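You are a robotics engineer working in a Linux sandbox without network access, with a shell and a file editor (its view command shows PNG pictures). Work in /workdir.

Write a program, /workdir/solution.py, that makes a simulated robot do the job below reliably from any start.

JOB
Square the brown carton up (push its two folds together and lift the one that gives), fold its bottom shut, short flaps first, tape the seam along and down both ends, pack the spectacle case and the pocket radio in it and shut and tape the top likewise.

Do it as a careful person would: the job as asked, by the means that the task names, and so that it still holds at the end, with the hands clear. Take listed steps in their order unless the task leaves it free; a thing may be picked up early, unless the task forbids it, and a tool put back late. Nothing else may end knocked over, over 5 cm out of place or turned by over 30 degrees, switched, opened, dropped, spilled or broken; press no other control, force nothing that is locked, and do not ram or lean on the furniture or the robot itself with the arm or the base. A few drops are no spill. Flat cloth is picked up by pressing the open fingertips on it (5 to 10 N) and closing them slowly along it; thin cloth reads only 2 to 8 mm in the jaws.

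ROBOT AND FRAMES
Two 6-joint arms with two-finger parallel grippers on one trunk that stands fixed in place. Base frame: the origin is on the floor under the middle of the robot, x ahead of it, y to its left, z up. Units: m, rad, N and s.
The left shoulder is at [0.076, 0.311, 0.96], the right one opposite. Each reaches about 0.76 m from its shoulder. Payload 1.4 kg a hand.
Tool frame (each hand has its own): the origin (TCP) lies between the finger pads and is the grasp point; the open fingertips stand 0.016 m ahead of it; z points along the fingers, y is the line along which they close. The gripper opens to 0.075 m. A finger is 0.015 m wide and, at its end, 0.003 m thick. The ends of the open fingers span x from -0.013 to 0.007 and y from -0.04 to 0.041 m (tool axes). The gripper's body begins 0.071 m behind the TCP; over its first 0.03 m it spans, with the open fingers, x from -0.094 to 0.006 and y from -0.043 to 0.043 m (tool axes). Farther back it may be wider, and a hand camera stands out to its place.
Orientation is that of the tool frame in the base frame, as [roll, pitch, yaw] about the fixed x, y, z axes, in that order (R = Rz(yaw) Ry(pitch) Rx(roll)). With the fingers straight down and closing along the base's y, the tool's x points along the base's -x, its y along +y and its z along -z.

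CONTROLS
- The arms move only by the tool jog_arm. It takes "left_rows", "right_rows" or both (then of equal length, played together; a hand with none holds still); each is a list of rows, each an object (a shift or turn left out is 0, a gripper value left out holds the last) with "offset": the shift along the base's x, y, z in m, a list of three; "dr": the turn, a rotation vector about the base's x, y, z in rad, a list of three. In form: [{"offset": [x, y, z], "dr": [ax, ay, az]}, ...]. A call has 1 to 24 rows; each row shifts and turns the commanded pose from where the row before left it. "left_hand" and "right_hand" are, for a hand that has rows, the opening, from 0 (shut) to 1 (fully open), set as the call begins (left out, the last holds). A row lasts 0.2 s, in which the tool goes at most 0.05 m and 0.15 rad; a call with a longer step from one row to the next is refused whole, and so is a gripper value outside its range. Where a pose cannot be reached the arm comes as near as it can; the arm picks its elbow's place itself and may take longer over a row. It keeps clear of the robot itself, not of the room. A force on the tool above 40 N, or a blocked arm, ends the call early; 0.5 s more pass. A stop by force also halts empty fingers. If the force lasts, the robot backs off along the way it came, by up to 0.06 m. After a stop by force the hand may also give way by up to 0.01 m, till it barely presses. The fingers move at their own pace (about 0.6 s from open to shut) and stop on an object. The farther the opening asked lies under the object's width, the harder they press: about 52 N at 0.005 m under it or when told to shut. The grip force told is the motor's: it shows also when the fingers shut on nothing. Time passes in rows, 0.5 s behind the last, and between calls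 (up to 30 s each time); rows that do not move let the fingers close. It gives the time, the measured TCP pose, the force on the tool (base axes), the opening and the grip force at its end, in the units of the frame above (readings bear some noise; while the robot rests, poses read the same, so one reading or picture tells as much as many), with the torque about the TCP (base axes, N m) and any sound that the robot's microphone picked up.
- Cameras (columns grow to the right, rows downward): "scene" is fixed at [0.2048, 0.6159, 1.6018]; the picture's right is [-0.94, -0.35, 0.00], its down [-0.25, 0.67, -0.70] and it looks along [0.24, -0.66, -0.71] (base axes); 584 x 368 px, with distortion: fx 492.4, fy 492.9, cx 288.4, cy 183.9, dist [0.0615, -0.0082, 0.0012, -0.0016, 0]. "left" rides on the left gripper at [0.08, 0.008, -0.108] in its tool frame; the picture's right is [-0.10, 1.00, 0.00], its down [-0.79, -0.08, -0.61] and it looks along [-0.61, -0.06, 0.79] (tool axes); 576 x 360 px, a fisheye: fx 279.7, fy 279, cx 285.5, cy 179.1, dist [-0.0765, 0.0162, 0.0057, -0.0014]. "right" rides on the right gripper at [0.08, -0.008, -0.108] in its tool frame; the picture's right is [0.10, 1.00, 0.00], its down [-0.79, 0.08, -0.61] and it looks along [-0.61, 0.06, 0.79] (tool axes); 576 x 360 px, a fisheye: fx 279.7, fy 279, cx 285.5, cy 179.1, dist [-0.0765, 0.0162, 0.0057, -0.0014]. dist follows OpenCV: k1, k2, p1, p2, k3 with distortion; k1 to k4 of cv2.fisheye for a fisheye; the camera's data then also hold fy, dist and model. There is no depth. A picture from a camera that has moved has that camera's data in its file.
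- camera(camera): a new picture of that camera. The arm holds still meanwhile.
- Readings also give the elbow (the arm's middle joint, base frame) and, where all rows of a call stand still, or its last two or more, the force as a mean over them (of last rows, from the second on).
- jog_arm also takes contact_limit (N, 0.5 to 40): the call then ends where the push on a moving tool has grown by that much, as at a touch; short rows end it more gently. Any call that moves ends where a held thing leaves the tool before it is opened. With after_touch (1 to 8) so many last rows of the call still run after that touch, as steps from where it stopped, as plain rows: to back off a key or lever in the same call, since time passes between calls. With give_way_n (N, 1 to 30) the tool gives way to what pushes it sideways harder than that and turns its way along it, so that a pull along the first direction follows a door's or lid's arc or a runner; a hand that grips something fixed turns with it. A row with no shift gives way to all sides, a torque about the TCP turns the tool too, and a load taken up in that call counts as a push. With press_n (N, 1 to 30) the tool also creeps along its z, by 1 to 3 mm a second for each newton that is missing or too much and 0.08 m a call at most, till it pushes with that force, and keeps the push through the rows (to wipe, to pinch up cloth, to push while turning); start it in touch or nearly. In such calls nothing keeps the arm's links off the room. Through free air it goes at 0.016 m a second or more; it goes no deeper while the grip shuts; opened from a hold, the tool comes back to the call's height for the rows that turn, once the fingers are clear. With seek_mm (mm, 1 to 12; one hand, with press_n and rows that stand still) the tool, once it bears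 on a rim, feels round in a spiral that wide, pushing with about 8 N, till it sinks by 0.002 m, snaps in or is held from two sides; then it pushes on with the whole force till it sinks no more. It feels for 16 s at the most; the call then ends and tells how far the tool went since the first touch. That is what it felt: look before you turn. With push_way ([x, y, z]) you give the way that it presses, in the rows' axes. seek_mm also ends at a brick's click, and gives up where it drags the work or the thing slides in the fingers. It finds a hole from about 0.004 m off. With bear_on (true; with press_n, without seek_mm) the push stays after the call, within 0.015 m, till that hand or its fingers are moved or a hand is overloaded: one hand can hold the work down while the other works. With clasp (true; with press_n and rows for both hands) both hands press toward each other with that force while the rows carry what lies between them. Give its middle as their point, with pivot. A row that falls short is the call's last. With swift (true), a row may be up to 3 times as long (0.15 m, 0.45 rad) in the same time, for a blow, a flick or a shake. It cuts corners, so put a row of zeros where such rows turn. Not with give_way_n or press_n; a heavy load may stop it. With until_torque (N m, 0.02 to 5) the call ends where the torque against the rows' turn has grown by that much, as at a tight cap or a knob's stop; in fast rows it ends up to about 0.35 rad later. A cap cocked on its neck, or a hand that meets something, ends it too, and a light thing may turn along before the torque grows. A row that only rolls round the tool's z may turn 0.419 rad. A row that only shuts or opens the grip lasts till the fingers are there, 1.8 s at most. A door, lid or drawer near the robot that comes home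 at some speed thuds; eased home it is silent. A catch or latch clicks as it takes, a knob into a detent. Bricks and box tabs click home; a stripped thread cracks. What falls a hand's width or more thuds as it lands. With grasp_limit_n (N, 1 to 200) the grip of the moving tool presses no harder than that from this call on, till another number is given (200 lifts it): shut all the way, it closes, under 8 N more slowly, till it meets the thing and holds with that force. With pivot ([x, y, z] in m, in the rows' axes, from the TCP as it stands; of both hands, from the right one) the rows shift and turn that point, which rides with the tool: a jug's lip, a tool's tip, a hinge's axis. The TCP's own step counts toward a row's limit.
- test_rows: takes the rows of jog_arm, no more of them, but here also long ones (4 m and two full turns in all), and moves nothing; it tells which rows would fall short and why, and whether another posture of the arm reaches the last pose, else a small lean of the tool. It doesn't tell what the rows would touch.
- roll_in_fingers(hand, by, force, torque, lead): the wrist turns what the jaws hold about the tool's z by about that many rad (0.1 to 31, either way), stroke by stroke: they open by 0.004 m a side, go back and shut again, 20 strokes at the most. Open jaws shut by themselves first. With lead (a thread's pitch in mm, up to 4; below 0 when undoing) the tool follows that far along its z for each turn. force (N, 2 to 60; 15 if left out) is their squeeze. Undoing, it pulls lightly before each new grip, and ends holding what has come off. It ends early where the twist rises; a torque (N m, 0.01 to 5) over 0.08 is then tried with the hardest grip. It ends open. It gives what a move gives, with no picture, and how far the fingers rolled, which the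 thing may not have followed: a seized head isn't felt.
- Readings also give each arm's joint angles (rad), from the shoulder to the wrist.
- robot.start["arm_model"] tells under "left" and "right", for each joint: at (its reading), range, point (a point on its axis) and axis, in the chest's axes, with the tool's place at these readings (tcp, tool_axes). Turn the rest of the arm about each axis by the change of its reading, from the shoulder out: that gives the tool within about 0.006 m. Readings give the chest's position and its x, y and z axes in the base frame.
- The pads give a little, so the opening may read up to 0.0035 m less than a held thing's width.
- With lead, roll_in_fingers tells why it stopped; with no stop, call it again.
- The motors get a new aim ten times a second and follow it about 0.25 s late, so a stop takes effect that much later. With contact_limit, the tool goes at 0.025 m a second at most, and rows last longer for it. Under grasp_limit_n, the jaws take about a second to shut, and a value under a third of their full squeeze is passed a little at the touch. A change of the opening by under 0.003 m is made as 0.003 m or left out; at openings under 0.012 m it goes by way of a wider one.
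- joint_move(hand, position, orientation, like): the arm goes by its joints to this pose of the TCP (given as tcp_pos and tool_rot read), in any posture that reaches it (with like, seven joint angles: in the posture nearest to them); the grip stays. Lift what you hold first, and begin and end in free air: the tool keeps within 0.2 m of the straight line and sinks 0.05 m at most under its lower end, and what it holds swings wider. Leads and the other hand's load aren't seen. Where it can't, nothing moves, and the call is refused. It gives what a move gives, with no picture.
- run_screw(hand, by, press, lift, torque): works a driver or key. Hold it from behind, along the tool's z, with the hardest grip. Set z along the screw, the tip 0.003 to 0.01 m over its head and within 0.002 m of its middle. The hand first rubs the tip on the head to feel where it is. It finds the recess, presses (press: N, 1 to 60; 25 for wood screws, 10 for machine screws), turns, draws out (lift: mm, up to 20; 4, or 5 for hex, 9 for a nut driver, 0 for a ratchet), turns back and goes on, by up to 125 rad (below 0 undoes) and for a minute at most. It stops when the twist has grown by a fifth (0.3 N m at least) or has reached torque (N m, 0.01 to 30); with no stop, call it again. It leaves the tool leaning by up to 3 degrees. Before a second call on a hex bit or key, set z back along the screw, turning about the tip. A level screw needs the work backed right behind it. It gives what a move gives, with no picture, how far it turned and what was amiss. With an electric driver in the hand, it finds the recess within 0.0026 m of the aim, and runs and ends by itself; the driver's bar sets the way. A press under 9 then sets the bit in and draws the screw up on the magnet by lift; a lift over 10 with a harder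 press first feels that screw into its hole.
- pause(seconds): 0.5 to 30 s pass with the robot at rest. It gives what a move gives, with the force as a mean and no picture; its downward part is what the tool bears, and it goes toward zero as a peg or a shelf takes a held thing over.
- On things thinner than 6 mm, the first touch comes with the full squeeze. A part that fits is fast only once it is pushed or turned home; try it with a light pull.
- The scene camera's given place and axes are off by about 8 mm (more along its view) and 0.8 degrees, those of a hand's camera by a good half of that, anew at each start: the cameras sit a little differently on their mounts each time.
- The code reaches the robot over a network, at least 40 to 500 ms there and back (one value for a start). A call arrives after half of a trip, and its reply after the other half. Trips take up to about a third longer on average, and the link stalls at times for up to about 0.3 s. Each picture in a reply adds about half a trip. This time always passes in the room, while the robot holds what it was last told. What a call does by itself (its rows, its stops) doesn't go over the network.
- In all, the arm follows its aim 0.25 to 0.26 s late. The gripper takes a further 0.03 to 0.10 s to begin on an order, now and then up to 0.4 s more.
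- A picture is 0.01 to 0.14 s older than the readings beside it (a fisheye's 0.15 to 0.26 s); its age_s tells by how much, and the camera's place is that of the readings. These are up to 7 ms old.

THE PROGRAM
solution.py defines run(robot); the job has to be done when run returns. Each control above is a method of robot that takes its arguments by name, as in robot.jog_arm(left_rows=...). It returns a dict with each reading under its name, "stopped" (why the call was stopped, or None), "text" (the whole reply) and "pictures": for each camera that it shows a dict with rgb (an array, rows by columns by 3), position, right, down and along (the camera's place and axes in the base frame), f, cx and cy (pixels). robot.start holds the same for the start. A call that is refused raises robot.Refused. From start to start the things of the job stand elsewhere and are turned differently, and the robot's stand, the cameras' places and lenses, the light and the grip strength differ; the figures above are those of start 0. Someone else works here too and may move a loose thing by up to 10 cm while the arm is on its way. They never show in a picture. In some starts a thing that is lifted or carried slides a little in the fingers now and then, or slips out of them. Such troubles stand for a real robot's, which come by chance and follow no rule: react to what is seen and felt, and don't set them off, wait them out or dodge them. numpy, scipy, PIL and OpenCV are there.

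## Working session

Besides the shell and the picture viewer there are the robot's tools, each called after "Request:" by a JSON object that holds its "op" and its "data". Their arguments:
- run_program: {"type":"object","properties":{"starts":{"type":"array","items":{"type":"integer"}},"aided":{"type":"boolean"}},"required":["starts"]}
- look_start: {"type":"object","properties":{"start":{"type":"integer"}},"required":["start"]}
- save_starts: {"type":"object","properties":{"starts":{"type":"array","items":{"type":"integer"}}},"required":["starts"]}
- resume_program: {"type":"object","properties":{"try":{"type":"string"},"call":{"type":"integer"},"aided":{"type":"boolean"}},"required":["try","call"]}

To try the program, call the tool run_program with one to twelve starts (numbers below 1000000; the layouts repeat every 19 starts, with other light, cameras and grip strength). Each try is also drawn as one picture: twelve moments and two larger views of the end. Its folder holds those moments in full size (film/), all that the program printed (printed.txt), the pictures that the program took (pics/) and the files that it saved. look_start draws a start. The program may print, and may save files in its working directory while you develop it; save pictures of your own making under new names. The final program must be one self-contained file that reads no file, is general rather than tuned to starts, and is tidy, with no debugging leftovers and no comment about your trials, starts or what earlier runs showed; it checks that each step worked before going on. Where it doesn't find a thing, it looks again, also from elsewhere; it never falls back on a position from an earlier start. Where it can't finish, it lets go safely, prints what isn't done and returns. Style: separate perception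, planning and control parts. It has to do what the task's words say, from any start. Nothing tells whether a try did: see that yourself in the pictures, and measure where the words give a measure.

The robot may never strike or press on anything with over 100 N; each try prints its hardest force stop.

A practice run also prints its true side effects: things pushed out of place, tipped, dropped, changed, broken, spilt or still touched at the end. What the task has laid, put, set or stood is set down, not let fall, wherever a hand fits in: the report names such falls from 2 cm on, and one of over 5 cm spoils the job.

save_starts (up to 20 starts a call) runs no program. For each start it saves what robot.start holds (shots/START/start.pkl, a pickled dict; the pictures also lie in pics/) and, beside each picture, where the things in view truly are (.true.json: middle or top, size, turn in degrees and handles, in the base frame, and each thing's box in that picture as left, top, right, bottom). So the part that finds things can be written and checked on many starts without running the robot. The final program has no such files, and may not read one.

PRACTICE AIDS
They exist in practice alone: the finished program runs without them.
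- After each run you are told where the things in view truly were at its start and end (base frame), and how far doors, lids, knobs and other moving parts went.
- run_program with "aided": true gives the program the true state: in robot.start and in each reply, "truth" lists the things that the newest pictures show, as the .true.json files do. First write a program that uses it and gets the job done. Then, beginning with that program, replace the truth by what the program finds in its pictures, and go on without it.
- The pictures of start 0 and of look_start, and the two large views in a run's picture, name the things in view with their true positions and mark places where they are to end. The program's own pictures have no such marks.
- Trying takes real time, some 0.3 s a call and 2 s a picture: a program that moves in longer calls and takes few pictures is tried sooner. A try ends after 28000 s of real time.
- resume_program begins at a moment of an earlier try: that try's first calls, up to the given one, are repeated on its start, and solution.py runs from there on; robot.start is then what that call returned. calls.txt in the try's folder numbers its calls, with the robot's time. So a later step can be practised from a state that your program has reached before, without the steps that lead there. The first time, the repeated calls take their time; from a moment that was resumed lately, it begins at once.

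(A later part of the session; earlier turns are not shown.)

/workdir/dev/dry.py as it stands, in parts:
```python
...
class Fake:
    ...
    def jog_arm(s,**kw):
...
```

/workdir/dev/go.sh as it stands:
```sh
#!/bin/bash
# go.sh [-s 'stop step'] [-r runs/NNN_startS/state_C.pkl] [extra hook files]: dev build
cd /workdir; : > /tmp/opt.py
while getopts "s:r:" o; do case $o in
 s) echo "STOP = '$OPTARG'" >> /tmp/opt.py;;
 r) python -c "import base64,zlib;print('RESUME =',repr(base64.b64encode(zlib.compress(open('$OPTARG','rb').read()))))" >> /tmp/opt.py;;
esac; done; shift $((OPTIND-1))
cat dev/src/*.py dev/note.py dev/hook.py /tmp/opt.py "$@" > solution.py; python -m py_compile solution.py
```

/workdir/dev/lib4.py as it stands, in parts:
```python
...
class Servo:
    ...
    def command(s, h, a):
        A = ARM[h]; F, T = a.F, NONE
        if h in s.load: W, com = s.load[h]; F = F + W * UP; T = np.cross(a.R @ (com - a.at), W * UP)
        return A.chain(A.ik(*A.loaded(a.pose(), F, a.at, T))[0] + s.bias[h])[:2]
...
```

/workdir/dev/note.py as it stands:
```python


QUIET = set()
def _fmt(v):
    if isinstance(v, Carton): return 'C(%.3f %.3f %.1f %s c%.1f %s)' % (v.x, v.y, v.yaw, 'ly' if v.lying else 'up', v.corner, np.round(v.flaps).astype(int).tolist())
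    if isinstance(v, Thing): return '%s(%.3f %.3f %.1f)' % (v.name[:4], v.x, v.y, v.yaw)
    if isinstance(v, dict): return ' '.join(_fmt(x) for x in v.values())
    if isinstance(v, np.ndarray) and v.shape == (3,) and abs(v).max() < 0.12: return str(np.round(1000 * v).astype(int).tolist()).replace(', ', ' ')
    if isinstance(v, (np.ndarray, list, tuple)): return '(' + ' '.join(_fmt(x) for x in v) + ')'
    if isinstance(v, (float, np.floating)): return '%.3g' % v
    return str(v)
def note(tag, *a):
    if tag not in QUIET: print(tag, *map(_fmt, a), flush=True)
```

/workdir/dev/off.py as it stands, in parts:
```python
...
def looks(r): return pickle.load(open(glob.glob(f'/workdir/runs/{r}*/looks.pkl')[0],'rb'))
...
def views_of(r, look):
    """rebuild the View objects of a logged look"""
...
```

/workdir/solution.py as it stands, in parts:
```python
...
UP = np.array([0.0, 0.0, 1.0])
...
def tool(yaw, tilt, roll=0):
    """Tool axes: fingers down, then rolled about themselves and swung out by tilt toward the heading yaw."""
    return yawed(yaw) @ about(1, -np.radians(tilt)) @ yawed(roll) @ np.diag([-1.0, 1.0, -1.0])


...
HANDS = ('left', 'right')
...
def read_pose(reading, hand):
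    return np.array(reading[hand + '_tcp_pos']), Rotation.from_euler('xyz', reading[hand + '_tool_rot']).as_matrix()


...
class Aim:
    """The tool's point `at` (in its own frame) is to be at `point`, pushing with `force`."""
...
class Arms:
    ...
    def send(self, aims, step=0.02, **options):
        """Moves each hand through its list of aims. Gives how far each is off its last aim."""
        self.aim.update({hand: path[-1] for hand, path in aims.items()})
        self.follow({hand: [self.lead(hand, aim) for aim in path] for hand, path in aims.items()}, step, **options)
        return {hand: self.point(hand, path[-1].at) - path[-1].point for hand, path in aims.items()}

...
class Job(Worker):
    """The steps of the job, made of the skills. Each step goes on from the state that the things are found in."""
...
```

View /tmp/a.png

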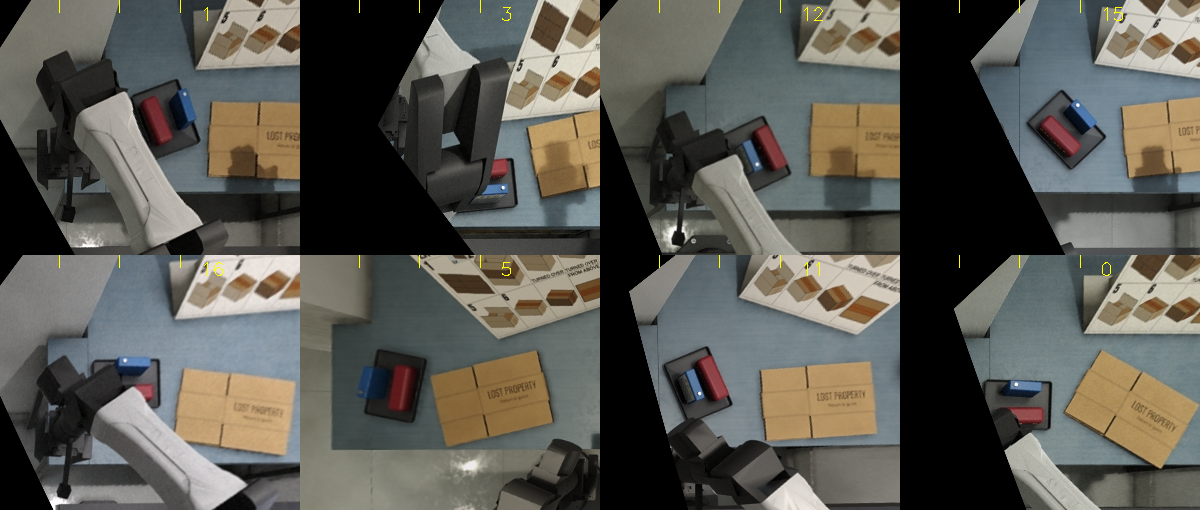

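```bash
cd /workdir; sed -n '/taping the top/,$p' runs/075_start10/detail.txt | cut -c1-120 | grep -v '^attitude' | sed -n 64,80p; python - <<'E'
import json
for t in json.load(open('/workdir/shots/0/pics/000_scene.true.json')):
    if 'tray' in t['name']: print(t)
E
cat > /tmp/t.py <<'E'
exec(open('/workdir/dev/off.py').read())
r='075_start10'
rows=[]
for c in (612,675):
    l=min(looks(r),key=lambda l:abs(l['call']-c))
    V,cal=views_of(r,l); rows.append(np.hstack([v.lens['rgb'][:360,:576,::-1] for v in V]))
cv2.imwrite('/tmp/a.png',cv2.resize(np.vstack(rows),None,fx=.8,fy=.8,interpolation=cv2.INTER_AREA))
E
python /tmp/t.py
```

```text
roll (-0.127 -0.008 28 1 -1) [16 -4 24] [3 0 -1] 
roll (-0.125 -0.01 28 3 -1) [21 -9 22] [11 0 -1] 
roll (-0.125 -0.02 28 4.5 -1) [41 -15 30] [19 0 -1] 
roll (-0.125 -0.033 28 4.5 -1) [48 -2 43] [27 0 -1] rip
roll (-0.125 -0.045 28 4.5 -1) [48 1 54] [35 0 -1] 
roll (-0.125 -0.045 36 3.5 -1) [47 7 54] [43 0 -1] 
roll (-0.125 -0.045 44 3.5 -1) [47 14 55] [51 0 -1] rip
roll (-0.125 -0.045 52 3.5 -1) [45 18 57] [59 0 -1] 
roll (-0.125 -0.045 58 3.5 -1) [43 23 57] [67 0 -1] 
roll (-0.125 -0.033 60 2 -1) [29 24 46] [75 0 -1] 
roll (-0.125 -0.02 62 1 -1) [11 24 33] [83 0 -1] 
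roll (-0.16 0.05 56) [-10 -14 -33] [83 0 -1] rip
#668 TROUBLE ['seal', 'tape', 'cut_tape']
  #674 look ok 0.87/4.2,0.85/4.2 C(0.499 -0.124 -51.8 up c90.5 [90, 90, 79, 87]) ERR 8 4 z0.782 y0.3 t90 c=88 b:90/-/-/-
  #684 look ok 0.91/4.4 C(0.498 -0.124 -51.5 up c90.5 [90, 90, 86, 87]) ERR 7 4 z0.782 y0.6 t90 c=88 b:-/-/-/- t:100/90/
pressing [-21 -5 -4]
roll (0.17 -0.02 80) [8 23 42] [0 0 0] Traceback (most recent call last):
  File "<stdin>", line 3, in <module>
TypeError: string indices must be integers, not 'str'
```

View /tmp/a.png

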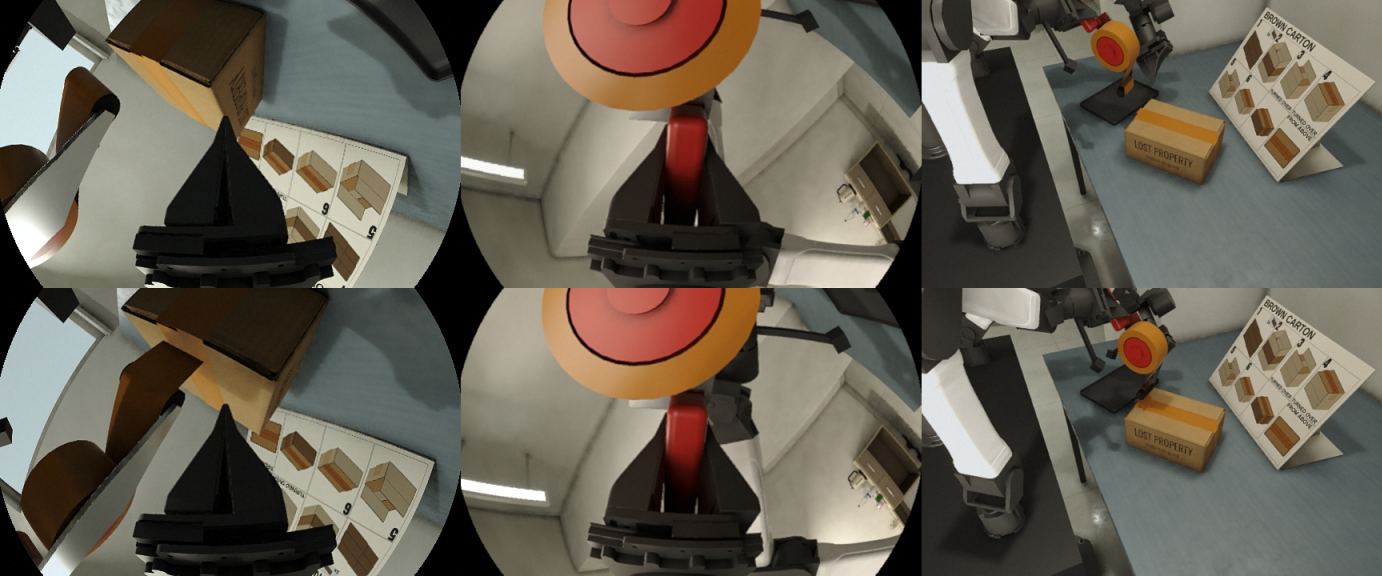

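```bash
cd /workdir; python - <<'E'
import json
d=json.load(open('/workdir/shots/0/pics/000_scene.true.json'))
for t in (d if isinstance(d,list) else [x for v in d.values() if isinstance(v,list) for x in v]):
    if isinstance(t,dict) and ('tray' in t['name'] or 'radio' in t['name']): print(t)
E
```

```text
{'name': 'pocket radio', 'centre': [0.538, 0.217, 0.77], 'size': [0.1, 0.03, 0.062], 'yaw': 86.0, 'tilt': 0, 'foot_top_z': [0.739, 0.801], 'box': [175, 275, 219, 338]}
{'name': 'lost property tray', 'centre': [0.496, 0.218, 0.742], 'size': [0.16, 0.22, 0.014], 'yaw': -2.0, 'tilt': 0, 'foot_top_z': [0.735, 0.749], 'box': [151, 262, 279, 373]}
```

```bash
cd /workdir; cp solution.py /tmp/keep.py; cat > dev/h_x2.py <<'E'
def run(robot):
    j = Job(robot); A = j.arms
    def show(tag, r):
        print(tag, 't%.1f' % r['time'], r['stopped'], {k: v for k, v in r.items() if 'reach' in k}, [np.round(1000 * (read_pose(r, h)[0] - A.command[h][0])).tolist() for h in HANDS], r['left_force'], r['left_tcp_pos'])
    A.send({'left': [Aim(np.array([0.45, 0.3, 0.95]), tool(0, 40))]}, 0.04); show('a', A.reading)
    r = robot.jog_arm(left_rows=[{'offset': [0.04, 0, 0]}] * 12); show('b', r); print(r['text'][:700])
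    r = robot.jog_arm(left_rows=[{'offset': [-0.04, 0, 0]}] * 4); show('c', r)
    A.command['left'] = read_pose(r, 'left')
    r = robot.joint_move(hand='left', position=r['left_tcp_pos'], orientation=r['left_tool_rot'], like=r['left_joint angles']); show('d', r); print(r['text'][:200])
    A.reading = r
    A.send({'left': [Aim(np.array([0.45, 0.3, 0.95]), tool(0, 40))]}, 0.04); show('e', A.reading)
    # press on the table, then joint_move to the measured pose
    A.send({'left': [Aim(np.array([0.42, 0.42, 0.78]), tool(0, 20))]}, 0.02)
    A.send({'left': [Aim(np.array([0.42, 0.42, 0.735]), tool(0, 20), -8 * UP)]}, 0.008); show('f', A.reading); r = A.reading
    A.command['left'] = read_pose(r, 'left')
    try:
        r = robot.joint_move(hand='left', position=r['left_tcp_pos'], orientation=r['left_tool_rot'], like=r['left_joint angles']); show('g', r)
    except robot.Refused as e: print('refused', e)
    A.send({'left': [Aim(np.array([0.45, 0.3, 0.95]), tool(0, 40))]}, 0.02); show('h', A.reading)
    A.send({'right': [Aim(np.array([0.45, -0.1, 0.95]), tool(30, 40))]}, 0.04)
    r = robot.jog_arm(left_rows=[{'offset': [0, -0.04, 0]}] * 12); show('i', r); print(r['text'][:400])
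E
dev/go.sh dev/h_x2.py
```

```text
(no output)
```

Request:
{"op": "run_program", "data": {"starts": [0], "aided": true}}

```text
start 0: the program ran to its end; ended at 21 s after 11 calls; force stops 0; side effects: none; picture: runs/076_start0/film.png
truly, at the start (base frame, m): brown carton middle [0.52, -0.091, 0.737], turned -121.0 degrees; spectacle case middle [0.456, 0.22, 0.757], turned 0.0 degrees; brown carton inside top [0.486, -0.071, 0.813], turned -121.0 degrees; pocket radio middle [0.538, 0.217, 0.77], turned 86.0 degrees; brown carton right wall middle [0.425, -0.25, 0.739], turned to 2.0 degrees (shut 90.0, open 0.0); brown carton right bottom flap middle [0.357, -0.209, 0.739], turned to -0.0 degrees (shut 90.0, open 0.0); red tape gun middle [0.497, -0.593, 0.764], turned -3.0 degrees; brown carton back wall middle [0.443, -0.22, 0.746], turned to 178.0 degrees (shut 90.0, open 0.0); brown carton back bottom flap middle [0.371, -0.177, 0.746], turned to 0.0 degrees (shut 90.0, open 0.0); brown carton back top flap middle [0.515, -0.263, 0.746], turned to 0.0 degrees (shut 90.0, open 0.0); lost property tray middle [0.496, 0.218, 0.742], turned -2.0 degrees
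truly, at the end (base frame, m): brown carton middle [0.52, -0.091, 0.737], turned -121.0 degrees; spectacle case middle [0.456, 0.22, 0.757], turned 0.0 degrees; brown carton inside top [0.486, -0.071, 0.813], turned -121.0 degrees; pocket radio middle [0.538, 0.217, 0.77], turned 86.0 degrees; brown carton back bottom flap middle [0.371, -0.177, 0.746], turned to 0.0 degrees (shut 90.0, open 0.0); brown carton back wall middle [0.443, -0.22, 0.746], turned to 178.0 degrees (shut 90.0, open 0.0); brown carton left bottom flap middle [0.47, -0.02, 0.743], turned to 0.0 degrees (shut 90.0, open 0.0); brown carton front bottom flap middle [0.448, -0.048, 0.737], turned to 0.0 degrees (shut 90.0, open 0.0); brown carton left wall middle [0.538, -0.061, 0.743], turned to 2.0 degrees (shut 90.0, open 0.0); brown carton right bottom flap middle [0.357, -0.209, 0.739], turned to -0.0 degrees (shut 90.0, open 0.0); brown carton back top flap middle [0.515, -0.263, 0.746], turned to 0.0 degrees (shut 90.0, open 0.0); brown carton front top flap middle [0.592, -0.134, 0.737], turned to 0.0 degrees (shut 90.0, open 0.0); brown carton left top flap middle [0.607, -0.102, 0.743], turned to 0.0 degrees (shut 90.0, open 0.0); lost property tray middle [0.496, 0.218, 0.742], turned -2.0 degrees; carton leaflet middle [0.827, -0.213, 0.868], turned -90.0 degrees
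truly, parts that move: brown carton right wall turns from 90 (shut) to 0 (open) degrees: 2 at the start, 2 to 2 on the way, 2 at the end; brown carton right bottom flap turns from 90 (shut) to 0 (open) degrees: -0 at the start, -0 to -0 on the way, -0 at the end; brown carton back wall turns from 90 (shut) to 0 (open) degrees: 178 at the start, 178 to 178 on the way, 178 at the end; brown carton back bottom flap turns from 90 (shut) to 0 (open) degrees: 0 at the start, 0 to 0 on the way, 0 at the end; brown carton back top flap turns from 90 (shut) to 0 (open) degrees: 0 at the start, 0 to 0 on the way, 0 at the end; brown carton left bottom flap turns from 90 (shut) to 0 (open) degrees: 0 at the start, 0 to 0 on the way, 0 at the end; brown carton front bottom flap turns from 90 (shut) to 0 (open) degrees: 0 at the start, 0 to 0 on the way, 0 at the end; brown carton left wall turns from 90 (shut) to 0 (open) degrees: 2 at the start, 2 to 2 on the way, 2 at the end
a t2.1 None {} [[-0.0, -2.0, 3.0], [0.0, -0.0, 0.0]] [1.9, 0.8, 1.2] [0.4372, 0.2984, 0.9637]
b t3.9 None {'left hand out of reach, approached as far as the arm can': 'row 6 (row 6: the arm is stretched; short by 0.009 m and 0.0 rad)'} [[234.0, -1.0, -1.0], [0.0, -0.0, 0.0]] [-2.6, 0.7, -0.8] [0.6717, 0.2993, 0.9594]
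time: 3.9
left_tcp_pos: [0.6717, 0.2993, 0.9594]
left_tool_rot: [-3.138, 0.702, 3.142]
left_force: [-2.6, 0.7, -0.8]
left_ft_torque: [-0.02, -0.05, 0.03]
left_finger_gap: 0.075
left_grasp_force: 0.1
left_joint angles: [0.0, 1.1, 0.0, 0.339, 1.002, 1.569, 0.0]
left_elbow: [0.3151, 0.3, 1.08]
left hand out of reach, approached as far as the arm can: row 6 (row 6: the arm is stretched; short by 0.009 m and 0.0 rad)
right_tcp_pos: [0.267, -0.4542, 1.0141]
right_tool_rot: [-3.126, -0.002, -3.14]
right_force: [-0.2, 0.4, 0.3]
right_ft_torque: [-0.01, -0.01, 0.03]
right_finger_gap: 0.075
right_grasp_force: 0.1
right_joint angles: [-0.543, 0.084, 0.0, 1.604, 1.447, 1.585, -0.545]
right_elbow: [0.096
c t5.4 None {} [[71.0, 0.0, -1.0], [0.0, 0.0, 0.0]] [4.4, 0.6, 0.8] [0.5085, 0.3002, 0.9597]
d t6.2 None {} [[-1.0, 0.0, -1.0], [0.0, 0.0, 0.0]] [2.7, -0.1, 1.3] [0.5078, 0.3004, 0.9584]
time: 6.2
left_tcp_pos: [0.5078, 0.3004, 0.9584]
left_tool_rot: [-3.14, 0.695, 3.142]
left_force: [2.7, -0.1, 1.3]
left_ft_torque: [-0.01, 0.08, 0.02]
left_finger_gap: 0.075
left_grasp_force: 0.1
left
e t7.2 None {} [[2.0, -0.0, -0.0], [0.0, -0.0, 0.0]] [3.6, 0.0, 1.5] [0.4399, 0.2996, 0.9599]
f t12.4 None {} [[9.0, 1.0, 17.0], [0.0, 0.0, 0.0]] [-4.0, 0.0, 13.7] [0.3953, 0.4133, 0.749]
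g t13.3 None {} [[0.0, -0.0, 1.0], [0.0, -0.0, 0.0]] [-1.2, -0.3, 0.1] [0.3956, 0.413, 0.75]
h t16.5 None {} [[-0.0, 0.0, -2.0], [0.0, -0.0, 0.0]] [2.7, 0.4, -0.4] [0.437, 0.3, 0.9585]
i t21.3 None {'left hand out of reach, approached as far as the arm can': 'row 8 (row 8: the arm would meet the other arm; short by 0.006 m and 0.0 rad)'} [[5.0, -293.0, 1.0], [3.0, -12.0, -2.0]] [-2.8, 7.2, -1.1] [0.4421, 0.0073, 0.9617]
time: 21.3
left_tcp_pos: [0.4421, 0.0073, 0.9617]
left_tool_rot: [3.096, 0.695, -3.131]
left_force: [-2.8, 7.2, -1.1]
left_ft_torque: [-0.44, -0.08, -0.03]
left_finger_gap: 0.0747
left_grasp_force: 0.1
left_joint angles: [0.771, 0.49, 0.0, 1.363, 0.787, 2.075, 0.667]
left_elbow: [0.163, 0.1991, 1.193]
left hand out of reach, approached as far as the arm can: row 8 (row 8: the arm would meet the ot
```

```bash
cd /workdir; wc -l dev/src/*; cat dev/go.sh dev/build.sh dev/hook.py dev/note.py dev/ed.py dev/dry.sh; ls runs | tail -5
```

```text
   142 dev/src/1_geometry.py
   104 dev/src/2_robot.py
   310 dev/src/3_things.py
   321 dev/src/4_perception.py
   635 dev/src/5_planning.py
   239 dev/src/6_control.py
   515 dev/src/7_skills.py
   168 dev/src/8_job.py
  2434 total
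#!/bin/bash
# go.sh [-s 'stop step'] [-r runs/NNN_startS/state_C.pkl] [extra hook files]: dev build
cd /workdir; : > /tmp/opt.py
while getopts "s:r:" o; do case $o in
 s) echo "STOP = '$OPTARG'" >> /tmp/opt.py;;
 r) python -c "import base64,zlib;print('RESUME =',repr(base64.b64encode(zlib.compress(open('$OPTARG','rb').read()))))" >> /tmp/opt.py;;
esac; done; shift $((OPTIND-1))
cat dev/src/*.py dev/note.py dev/hook.py /tmp/opt.py "$@" > solution.py; python -m py_compile solution.py
#!/bin/bash
# build.sh [hook files]: dev build with notes; build.sh final: strips them
cd /workdir/dev
if [ "$1" = final ]; then cat src/*.py | grep -v '^ *note(' > ../solution.py; else cat src/*.py note.py "$@" > ../solution.py; fi


# ---- dev hook: truth log, saved state
import pickle, base64, zlib, traceback, sys, time, dataclasses, os
CALL = [0]; TRUTH = {}; SHOTS = []; LOG = []; STOP = None; RESUME = None; JOB = [None]
def freeze(v):
    if isinstance(v, type): return ('@t', v.__name__)
    if dataclasses.is_dataclass(v): return ('@d', type(v).__name__, {f.name: freeze(getattr(v, f.name)) for f in dataclasses.fields(v)})
    if isinstance(v, (World, Calibration)): return ('@o', type(v).__name__, freeze(vars(v)))
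    if isinstance(v, (Stroke, Box)): return ('@s', tuple(v), type(v).__name__)
    if isinstance(v, dict): return {k: freeze(x) for k, x in v.items()}
    if isinstance(v, (list, tuple)): return type(v)(freeze(x) for x in v)
    return v.copy() if isinstance(v, np.ndarray) else v
def thaw(v):
    if isinstance(v, tuple) and v and isinstance(v[0], str):
        if v[0] == '@t': return globals()[v[1]]
        if v[0] == '@s': return globals()[v[2]](*v[1])
        if v[0] == '@d':
            K = globals()[v[1]]; return K(**{k: thaw(x) for k, x in v[2].items() if k in {f.name for f in dataclasses.fields(K)}})
        if v[0] == '@o':
            o = globals()[v[1]](); vars(o).update(thaw(v[2])); return o
    if isinstance(v, dict): return {k: thaw(x) for k, x in v.items()}
    if isinstance(v, (list, tuple)): return type(v)(thaw(x) for x in v)
    return v
def true_carton(T):
    W = {n.split()[2]: t for n, t in T.items() if n.endswith('wall')}; C = {k: np.array(t['centre']) for k, t in W.items()}
    f = T.get('brown carton'); o = {}
    if f: C['front'] = np.array(f['centre']); o['yaw'] = f['yaw']; o['tilt'] = f['tilt']
    for k in ('left', 'right', 'back'):
        if k in W: o['corner'] = W[k]['now'] if k != 'back' else 180 - W[k]['now']; break
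    for a, b in (('front', 'back'), ('left', 'right')):
        if a in C and b in C: o['c'] = (C[a] + C[b]) / 2
    if 'c' not in o and f and f['tilt'] < 3 and 'corner' in o: o['c'] = C['front'] + 0.075 * cos(o['corner']) * heading(f['yaw'])
    if 'left' in C and 'right' in C: o['yaw'] = bearing(C['right'] - C['left']); o['roll'] = np.degrees(np.arcsin(unit(C['right'] - C['left'])[2]))
    o['flaps'] = ' '.join(m[0] + ':' + '/'.join('%.0f' % T[n]['now'] if n in T else '-' for n in ('brown carton %s %s flap' % (w, m) for w in ('left', 'right', 'front', 'back'))) for m in ('bottom', 'top'))
    return o
def true_other(T, name):
    n = {'tape gun': 'red tape gun'}.get(name, name)
    if n not in T: return None
    t = T[n]; c = np.array(t['centre'])
    if name == 'tape gun': c = c + yawed(t['yaw']) @ [-0.075, -0.018, 0]
    return dict(c=c, yaw=t['yaw'] + 90 * (name == 'spectacle case'), tilt=t['tilt'])
def versus(thing, T):
    o = true_carton(T) if thing.name == 'carton' else true_other(T, thing.name)
    if not o or not T: return ''
    s = 'ERR'
    if 'c' in o: s += ' %.0f %.0f' % tuple(1000 * (thing.place - o['c'])[:2]) + ' z%.3f' % o['c'][2]
    if 'yaw' in o: s += ' y%.1f' % wrap(thing.yaw - o['yaw'], 180)
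    if 'tilt' in o: s += ' t%d' % o['tilt']
    if 'corner' in o: s += ' c=%.0f' % o['corner']
    return s + ' ' + o.get('flaps', '')
_call, _view, _locate, _shoot, _survey = Arms.call, Eyes.view, Eyes.locate, Eyes.shoot, Eyes.survey
def call_(self, control, **a):
    CALL[0] += 1; r = _call(self, control, **a)
    if control == 'camera': TRUTH.update({t['name']: t for t in r.get('truth', [])})
    if r.get('stopped') or any('out of reach' in k for k in r): both('  #%d STOP' % CALL[0], str(r.get('stopped'))[:150], [k[-110:] for k in r if 'out of reach' in k])
    if r.get('heard') and str(r['heard']).replace('rip', '').replace('snap', '').strip(', '): both('  #%d heard' % CALL[0], str(r['heard'])[:60])
    return r
def view_(self, name, picture, reading):
    v = _view(self, name, picture, reading)
    v.raw = dict(name=name, call=CALL[0] if reading is not self.arms.robot.start else 0, lens={k: x for k, x in picture.items() if k != 'rgb'}, tint=v.tint,
                 reading={k: x for k, x in reading.items() if k not in ('pictures', 'text', 'truth', 'arm_model')}, shapes={h: hand_spheres(reading[h + '_finger_gap']) for h in HANDS})
    return v
def shoot_(self, *a, **k):
    TRUTH.clear(); return _shoot(self, *a, **k)
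def dump():
    pickle.dump(LOG, open('looks.pkl', 'wb'))
def locate_(self, name, views, *a, **k):
    LOG.append(dict(name=name, call=CALL[0], views=[v.raw for v in views], world=freeze(self.world), cal=freeze(self.calibration), truth=dict(TRUTH), args=freeze((a, k)),
                    by=[sys._getframe(i).f_code.co_name for i in (1, 2, 3)])); dump()
    SEEN.clear(); ok = _locate(self, name, views, *a, **k)
    (both if not ok or 'look' not in QUIET else lambda *a: print(*a, file=DETAIL, flush=True))('  #%d look' % CALL[0], 'ok' if ok else 'NO', *SEEN, _fmt(self.world.things[name]), versus(self.world.things[name], TRUTH))
    return ok
_load = Eyes.locate_load
def load_(self, hand, views):
    LOG.append(dict(name='load', call=CALL[0], views=[v.raw for v in views], world=freeze(self.world), cal=freeze(self.calibration), truth=dict(TRUTH), hand=hand, load=freeze(self.arms.load[hand]), by=[sys._getframe(i).f_code.co_name for i in (1, 2, 3)])); dump()
    return _load(self, hand, views)
Eyes.locate_load = load_
def survey_(self, views):
    ok = _survey(self, views); print('  #%d survey' % CALL[0], ok, *[n[:4] + ' ' + versus(t, TRUTH).split(' b:')[0] for n, t in self.world.things.items() if n not in ('tray', 'leaflet')]); return ok
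Arms.call, Eyes.view, Eyes.locate, Eyes.shoot, Eyes.survey = call_, view_, locate_, shoot_, survey_
def both(*a): print(*a); print(*a, file=DETAIL, flush=True)
TROUBLES = []; MOST = 3
SEEN = []; _note = note
def note(tag, *a):
    if tag == 'locate': SEEN.append(','.join('%.2f/%.1f' % (s.agreement, 1000 * s.doubt) for s in a[1]))
    elif tag == 'TROUBLE':
        both('#%d TROUBLE' % CALL[0], [f.name for f in traceback.extract_tb(a[0].__traceback__)[1:] if f.name not in ('<lambda>', 'follow', 'send', 'sweep', 'track')]); TROUBLES.append(1)
        if len(TROUBLES) >= MOST: raise KeyboardInterrupt
    elif tag in QUIET: print(tag, *map(_fmt, a), file=DETAIL, flush=True)
    else: _note(tag, *a)
    if tag == 'STEP':
        j = JOB[0]; print('#%d t=%.0f' % (CALL[0], j.arms.reading['time']), a[0], file=DETAIL)
        pickle.dump(dict(call=CALL[0], step=a[0], job=freeze({k: v for k, v in vars(j).items() if k not in ('arms', 'eyes')}), tints=j.eyes.tints,
                         arms=freeze({k: v for k, v in vars(j.arms).items() if k not in ('robot', 'reading')})), open('state_%d.pkl' % CALL[0], 'wb'))
        print('#%d %s' % (CALL[0], a[0][:12]), end=' ')
        if STOP and a[0].startswith(STOP): raise KeyboardInterrupt
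QUIET |= {'upend', 'clasp', 'crease', 'fold', 'roll', 'attitude', 'survey', 'STEP', 'steadying', 'packing for', 'look', 'gap', 'pressing', 'strokes', 'upending', 'creasing', 'peek', 'squaring place', 'folding place', 'taping place', 'tipping place', 'parking place', 'packing place'}
DETAIL = open('detail.txt', 'w') if 'OFFLINE' not in globals() else open(os.devnull, 'w')
_init, _steps, _run = Job.__init__, Job.steps, run
def init_(self, robot):
    _init(self, robot); JOB[0] = self
    if RESUME:
        S = pickle.loads(zlib.decompress(base64.b64decode(RESUME))); CALL[0] = S['call']
        vars(self).update(thaw(S['job'])); vars(self.arms).update(thaw(S['arms'])); self.eyes = Eyes(self.arms, self.world); self.eyes.tints = S['tints']; self.first = S['step']
        for n in self.world.things: self.world.otherwise.setdefault(n, ())
def steps_(self):
    L = _steps(self); first = vars(self).pop('first', None)
    return L[[s[0] for s in L].index(first):] if first else L
Job.__init__, Job.steps = init_, steps_
def run(robot):
    t = time.process_time()
    try: _run(robot)
    except KeyboardInterrupt: pass
    except Exception as e: print('#%d FAIL' % CALL[0], repr(e), [f.name + ':%d' % f.lineno for f in traceback.extract_tb(e.__traceback__)[2:]])
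    print('end #%d t=%.0f cpu=%.0f' % (CALL[0], JOB[0].arms.reading['time'], time.process_time() - t))


QUIET = set()
def _fmt(v):
    if isinstance(v, Carton): return 'C(%.3f %.3f %.1f %s c%.1f %s)' % (v.x, v.y, v.yaw, 'ly' if v.lying else 'up', v.corner, np.round(v.flaps).astype(int).tolist())
    if isinstance(v, Thing): return '%s(%.3f %.3f %.1f)' % (v.name[:4], v.x, v.y, v.yaw)
    if isinstance(v, dict): return ' '.join(_fmt(x) for x in v.values())
    if isinstance(v, np.ndarray) and v.shape == (3,) and abs(v).max() < 0.12: return str(np.round(1000 * v).astype(int).tolist()).replace(', ', ' ')
    if isinstance(v, (np.ndarray, list, tuple)): return '(' + ' '.join(_fmt(x) for x in v) + ')'
    if isinstance(v, (float, np.floating)): return '%.3g' % v
    return str(v)
def note(tag, *a):
    if tag not in QUIET: print(tag, *map(_fmt, a), flush=True)
import re,glob
def F(k): return glob.glob('/workdir/dev/src/%d_*.py'%k)[0]
def sub(k,a,b,n=1):
    f=F(k); s=open(f).read(); assert a in s,(f,a); open(f,'w').write(s.replace(a,b,n))
def put(k,head,text):
    """replace the def/class starting with head (incl. indentation) by text"""
    f=F(k); L=open(f).read().split('\n'); i=[n for n,l in enumerate(L) if l.startswith(head)]; assert len(i)==1,(head,i); i=i[0]
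    ind=len(head)-len(head.lstrip()); j=i+1
    while j<len(L) and (not L[j].strip() or len(L[j])-len(L[j].lstrip())>ind): j+=1
    while not L[j-1].strip(): j-=1
    new=text.strip('\n').split('\n') if text.strip() else []
    if not new:
        while j<len(L) and not L[j].strip(): j+=1
    open(f,'w').write('\n'.join(L[:i]+new+L[j:]))
def before(k,head,text):
    f=F(k); s=open(f).read(); assert s.count('\n'+head)==1,(head,s.count('\n'+head))
    open(f,'w').write(s.replace('\n'+head,'\n'+text.strip('\n')+('\n\n' if head.startswith(' ') else '\n\n\n')+head))
#!/bin/bash
cd /workdir/dev; a=(); b=(); i=0; for s in "$@"; do if ((i++%2)); then b+=($s); else a+=($s); fi; done
export OMP_NUM_THREADS=1 OPENBLAS_NUM_THREADS=1
python dry.py ${a[@]} > /tmp/d1.txt 2>&1 & python dry.py ${b[@]} > /tmp/d2.txt 2>&1; wait
cat /tmp/d1.txt /tmp/d2.txt | sed 's/attitude left /L/; s/attitude right /R/; s/ place//; s/^ *//' | grep -v '^[LR]1\.[0-9]*$' | uniq | tr '\n' ';' | sed 's/=====/\n=====/g'; echo
075_start10
075_start14
075_start15
075_start17
076_start0
```

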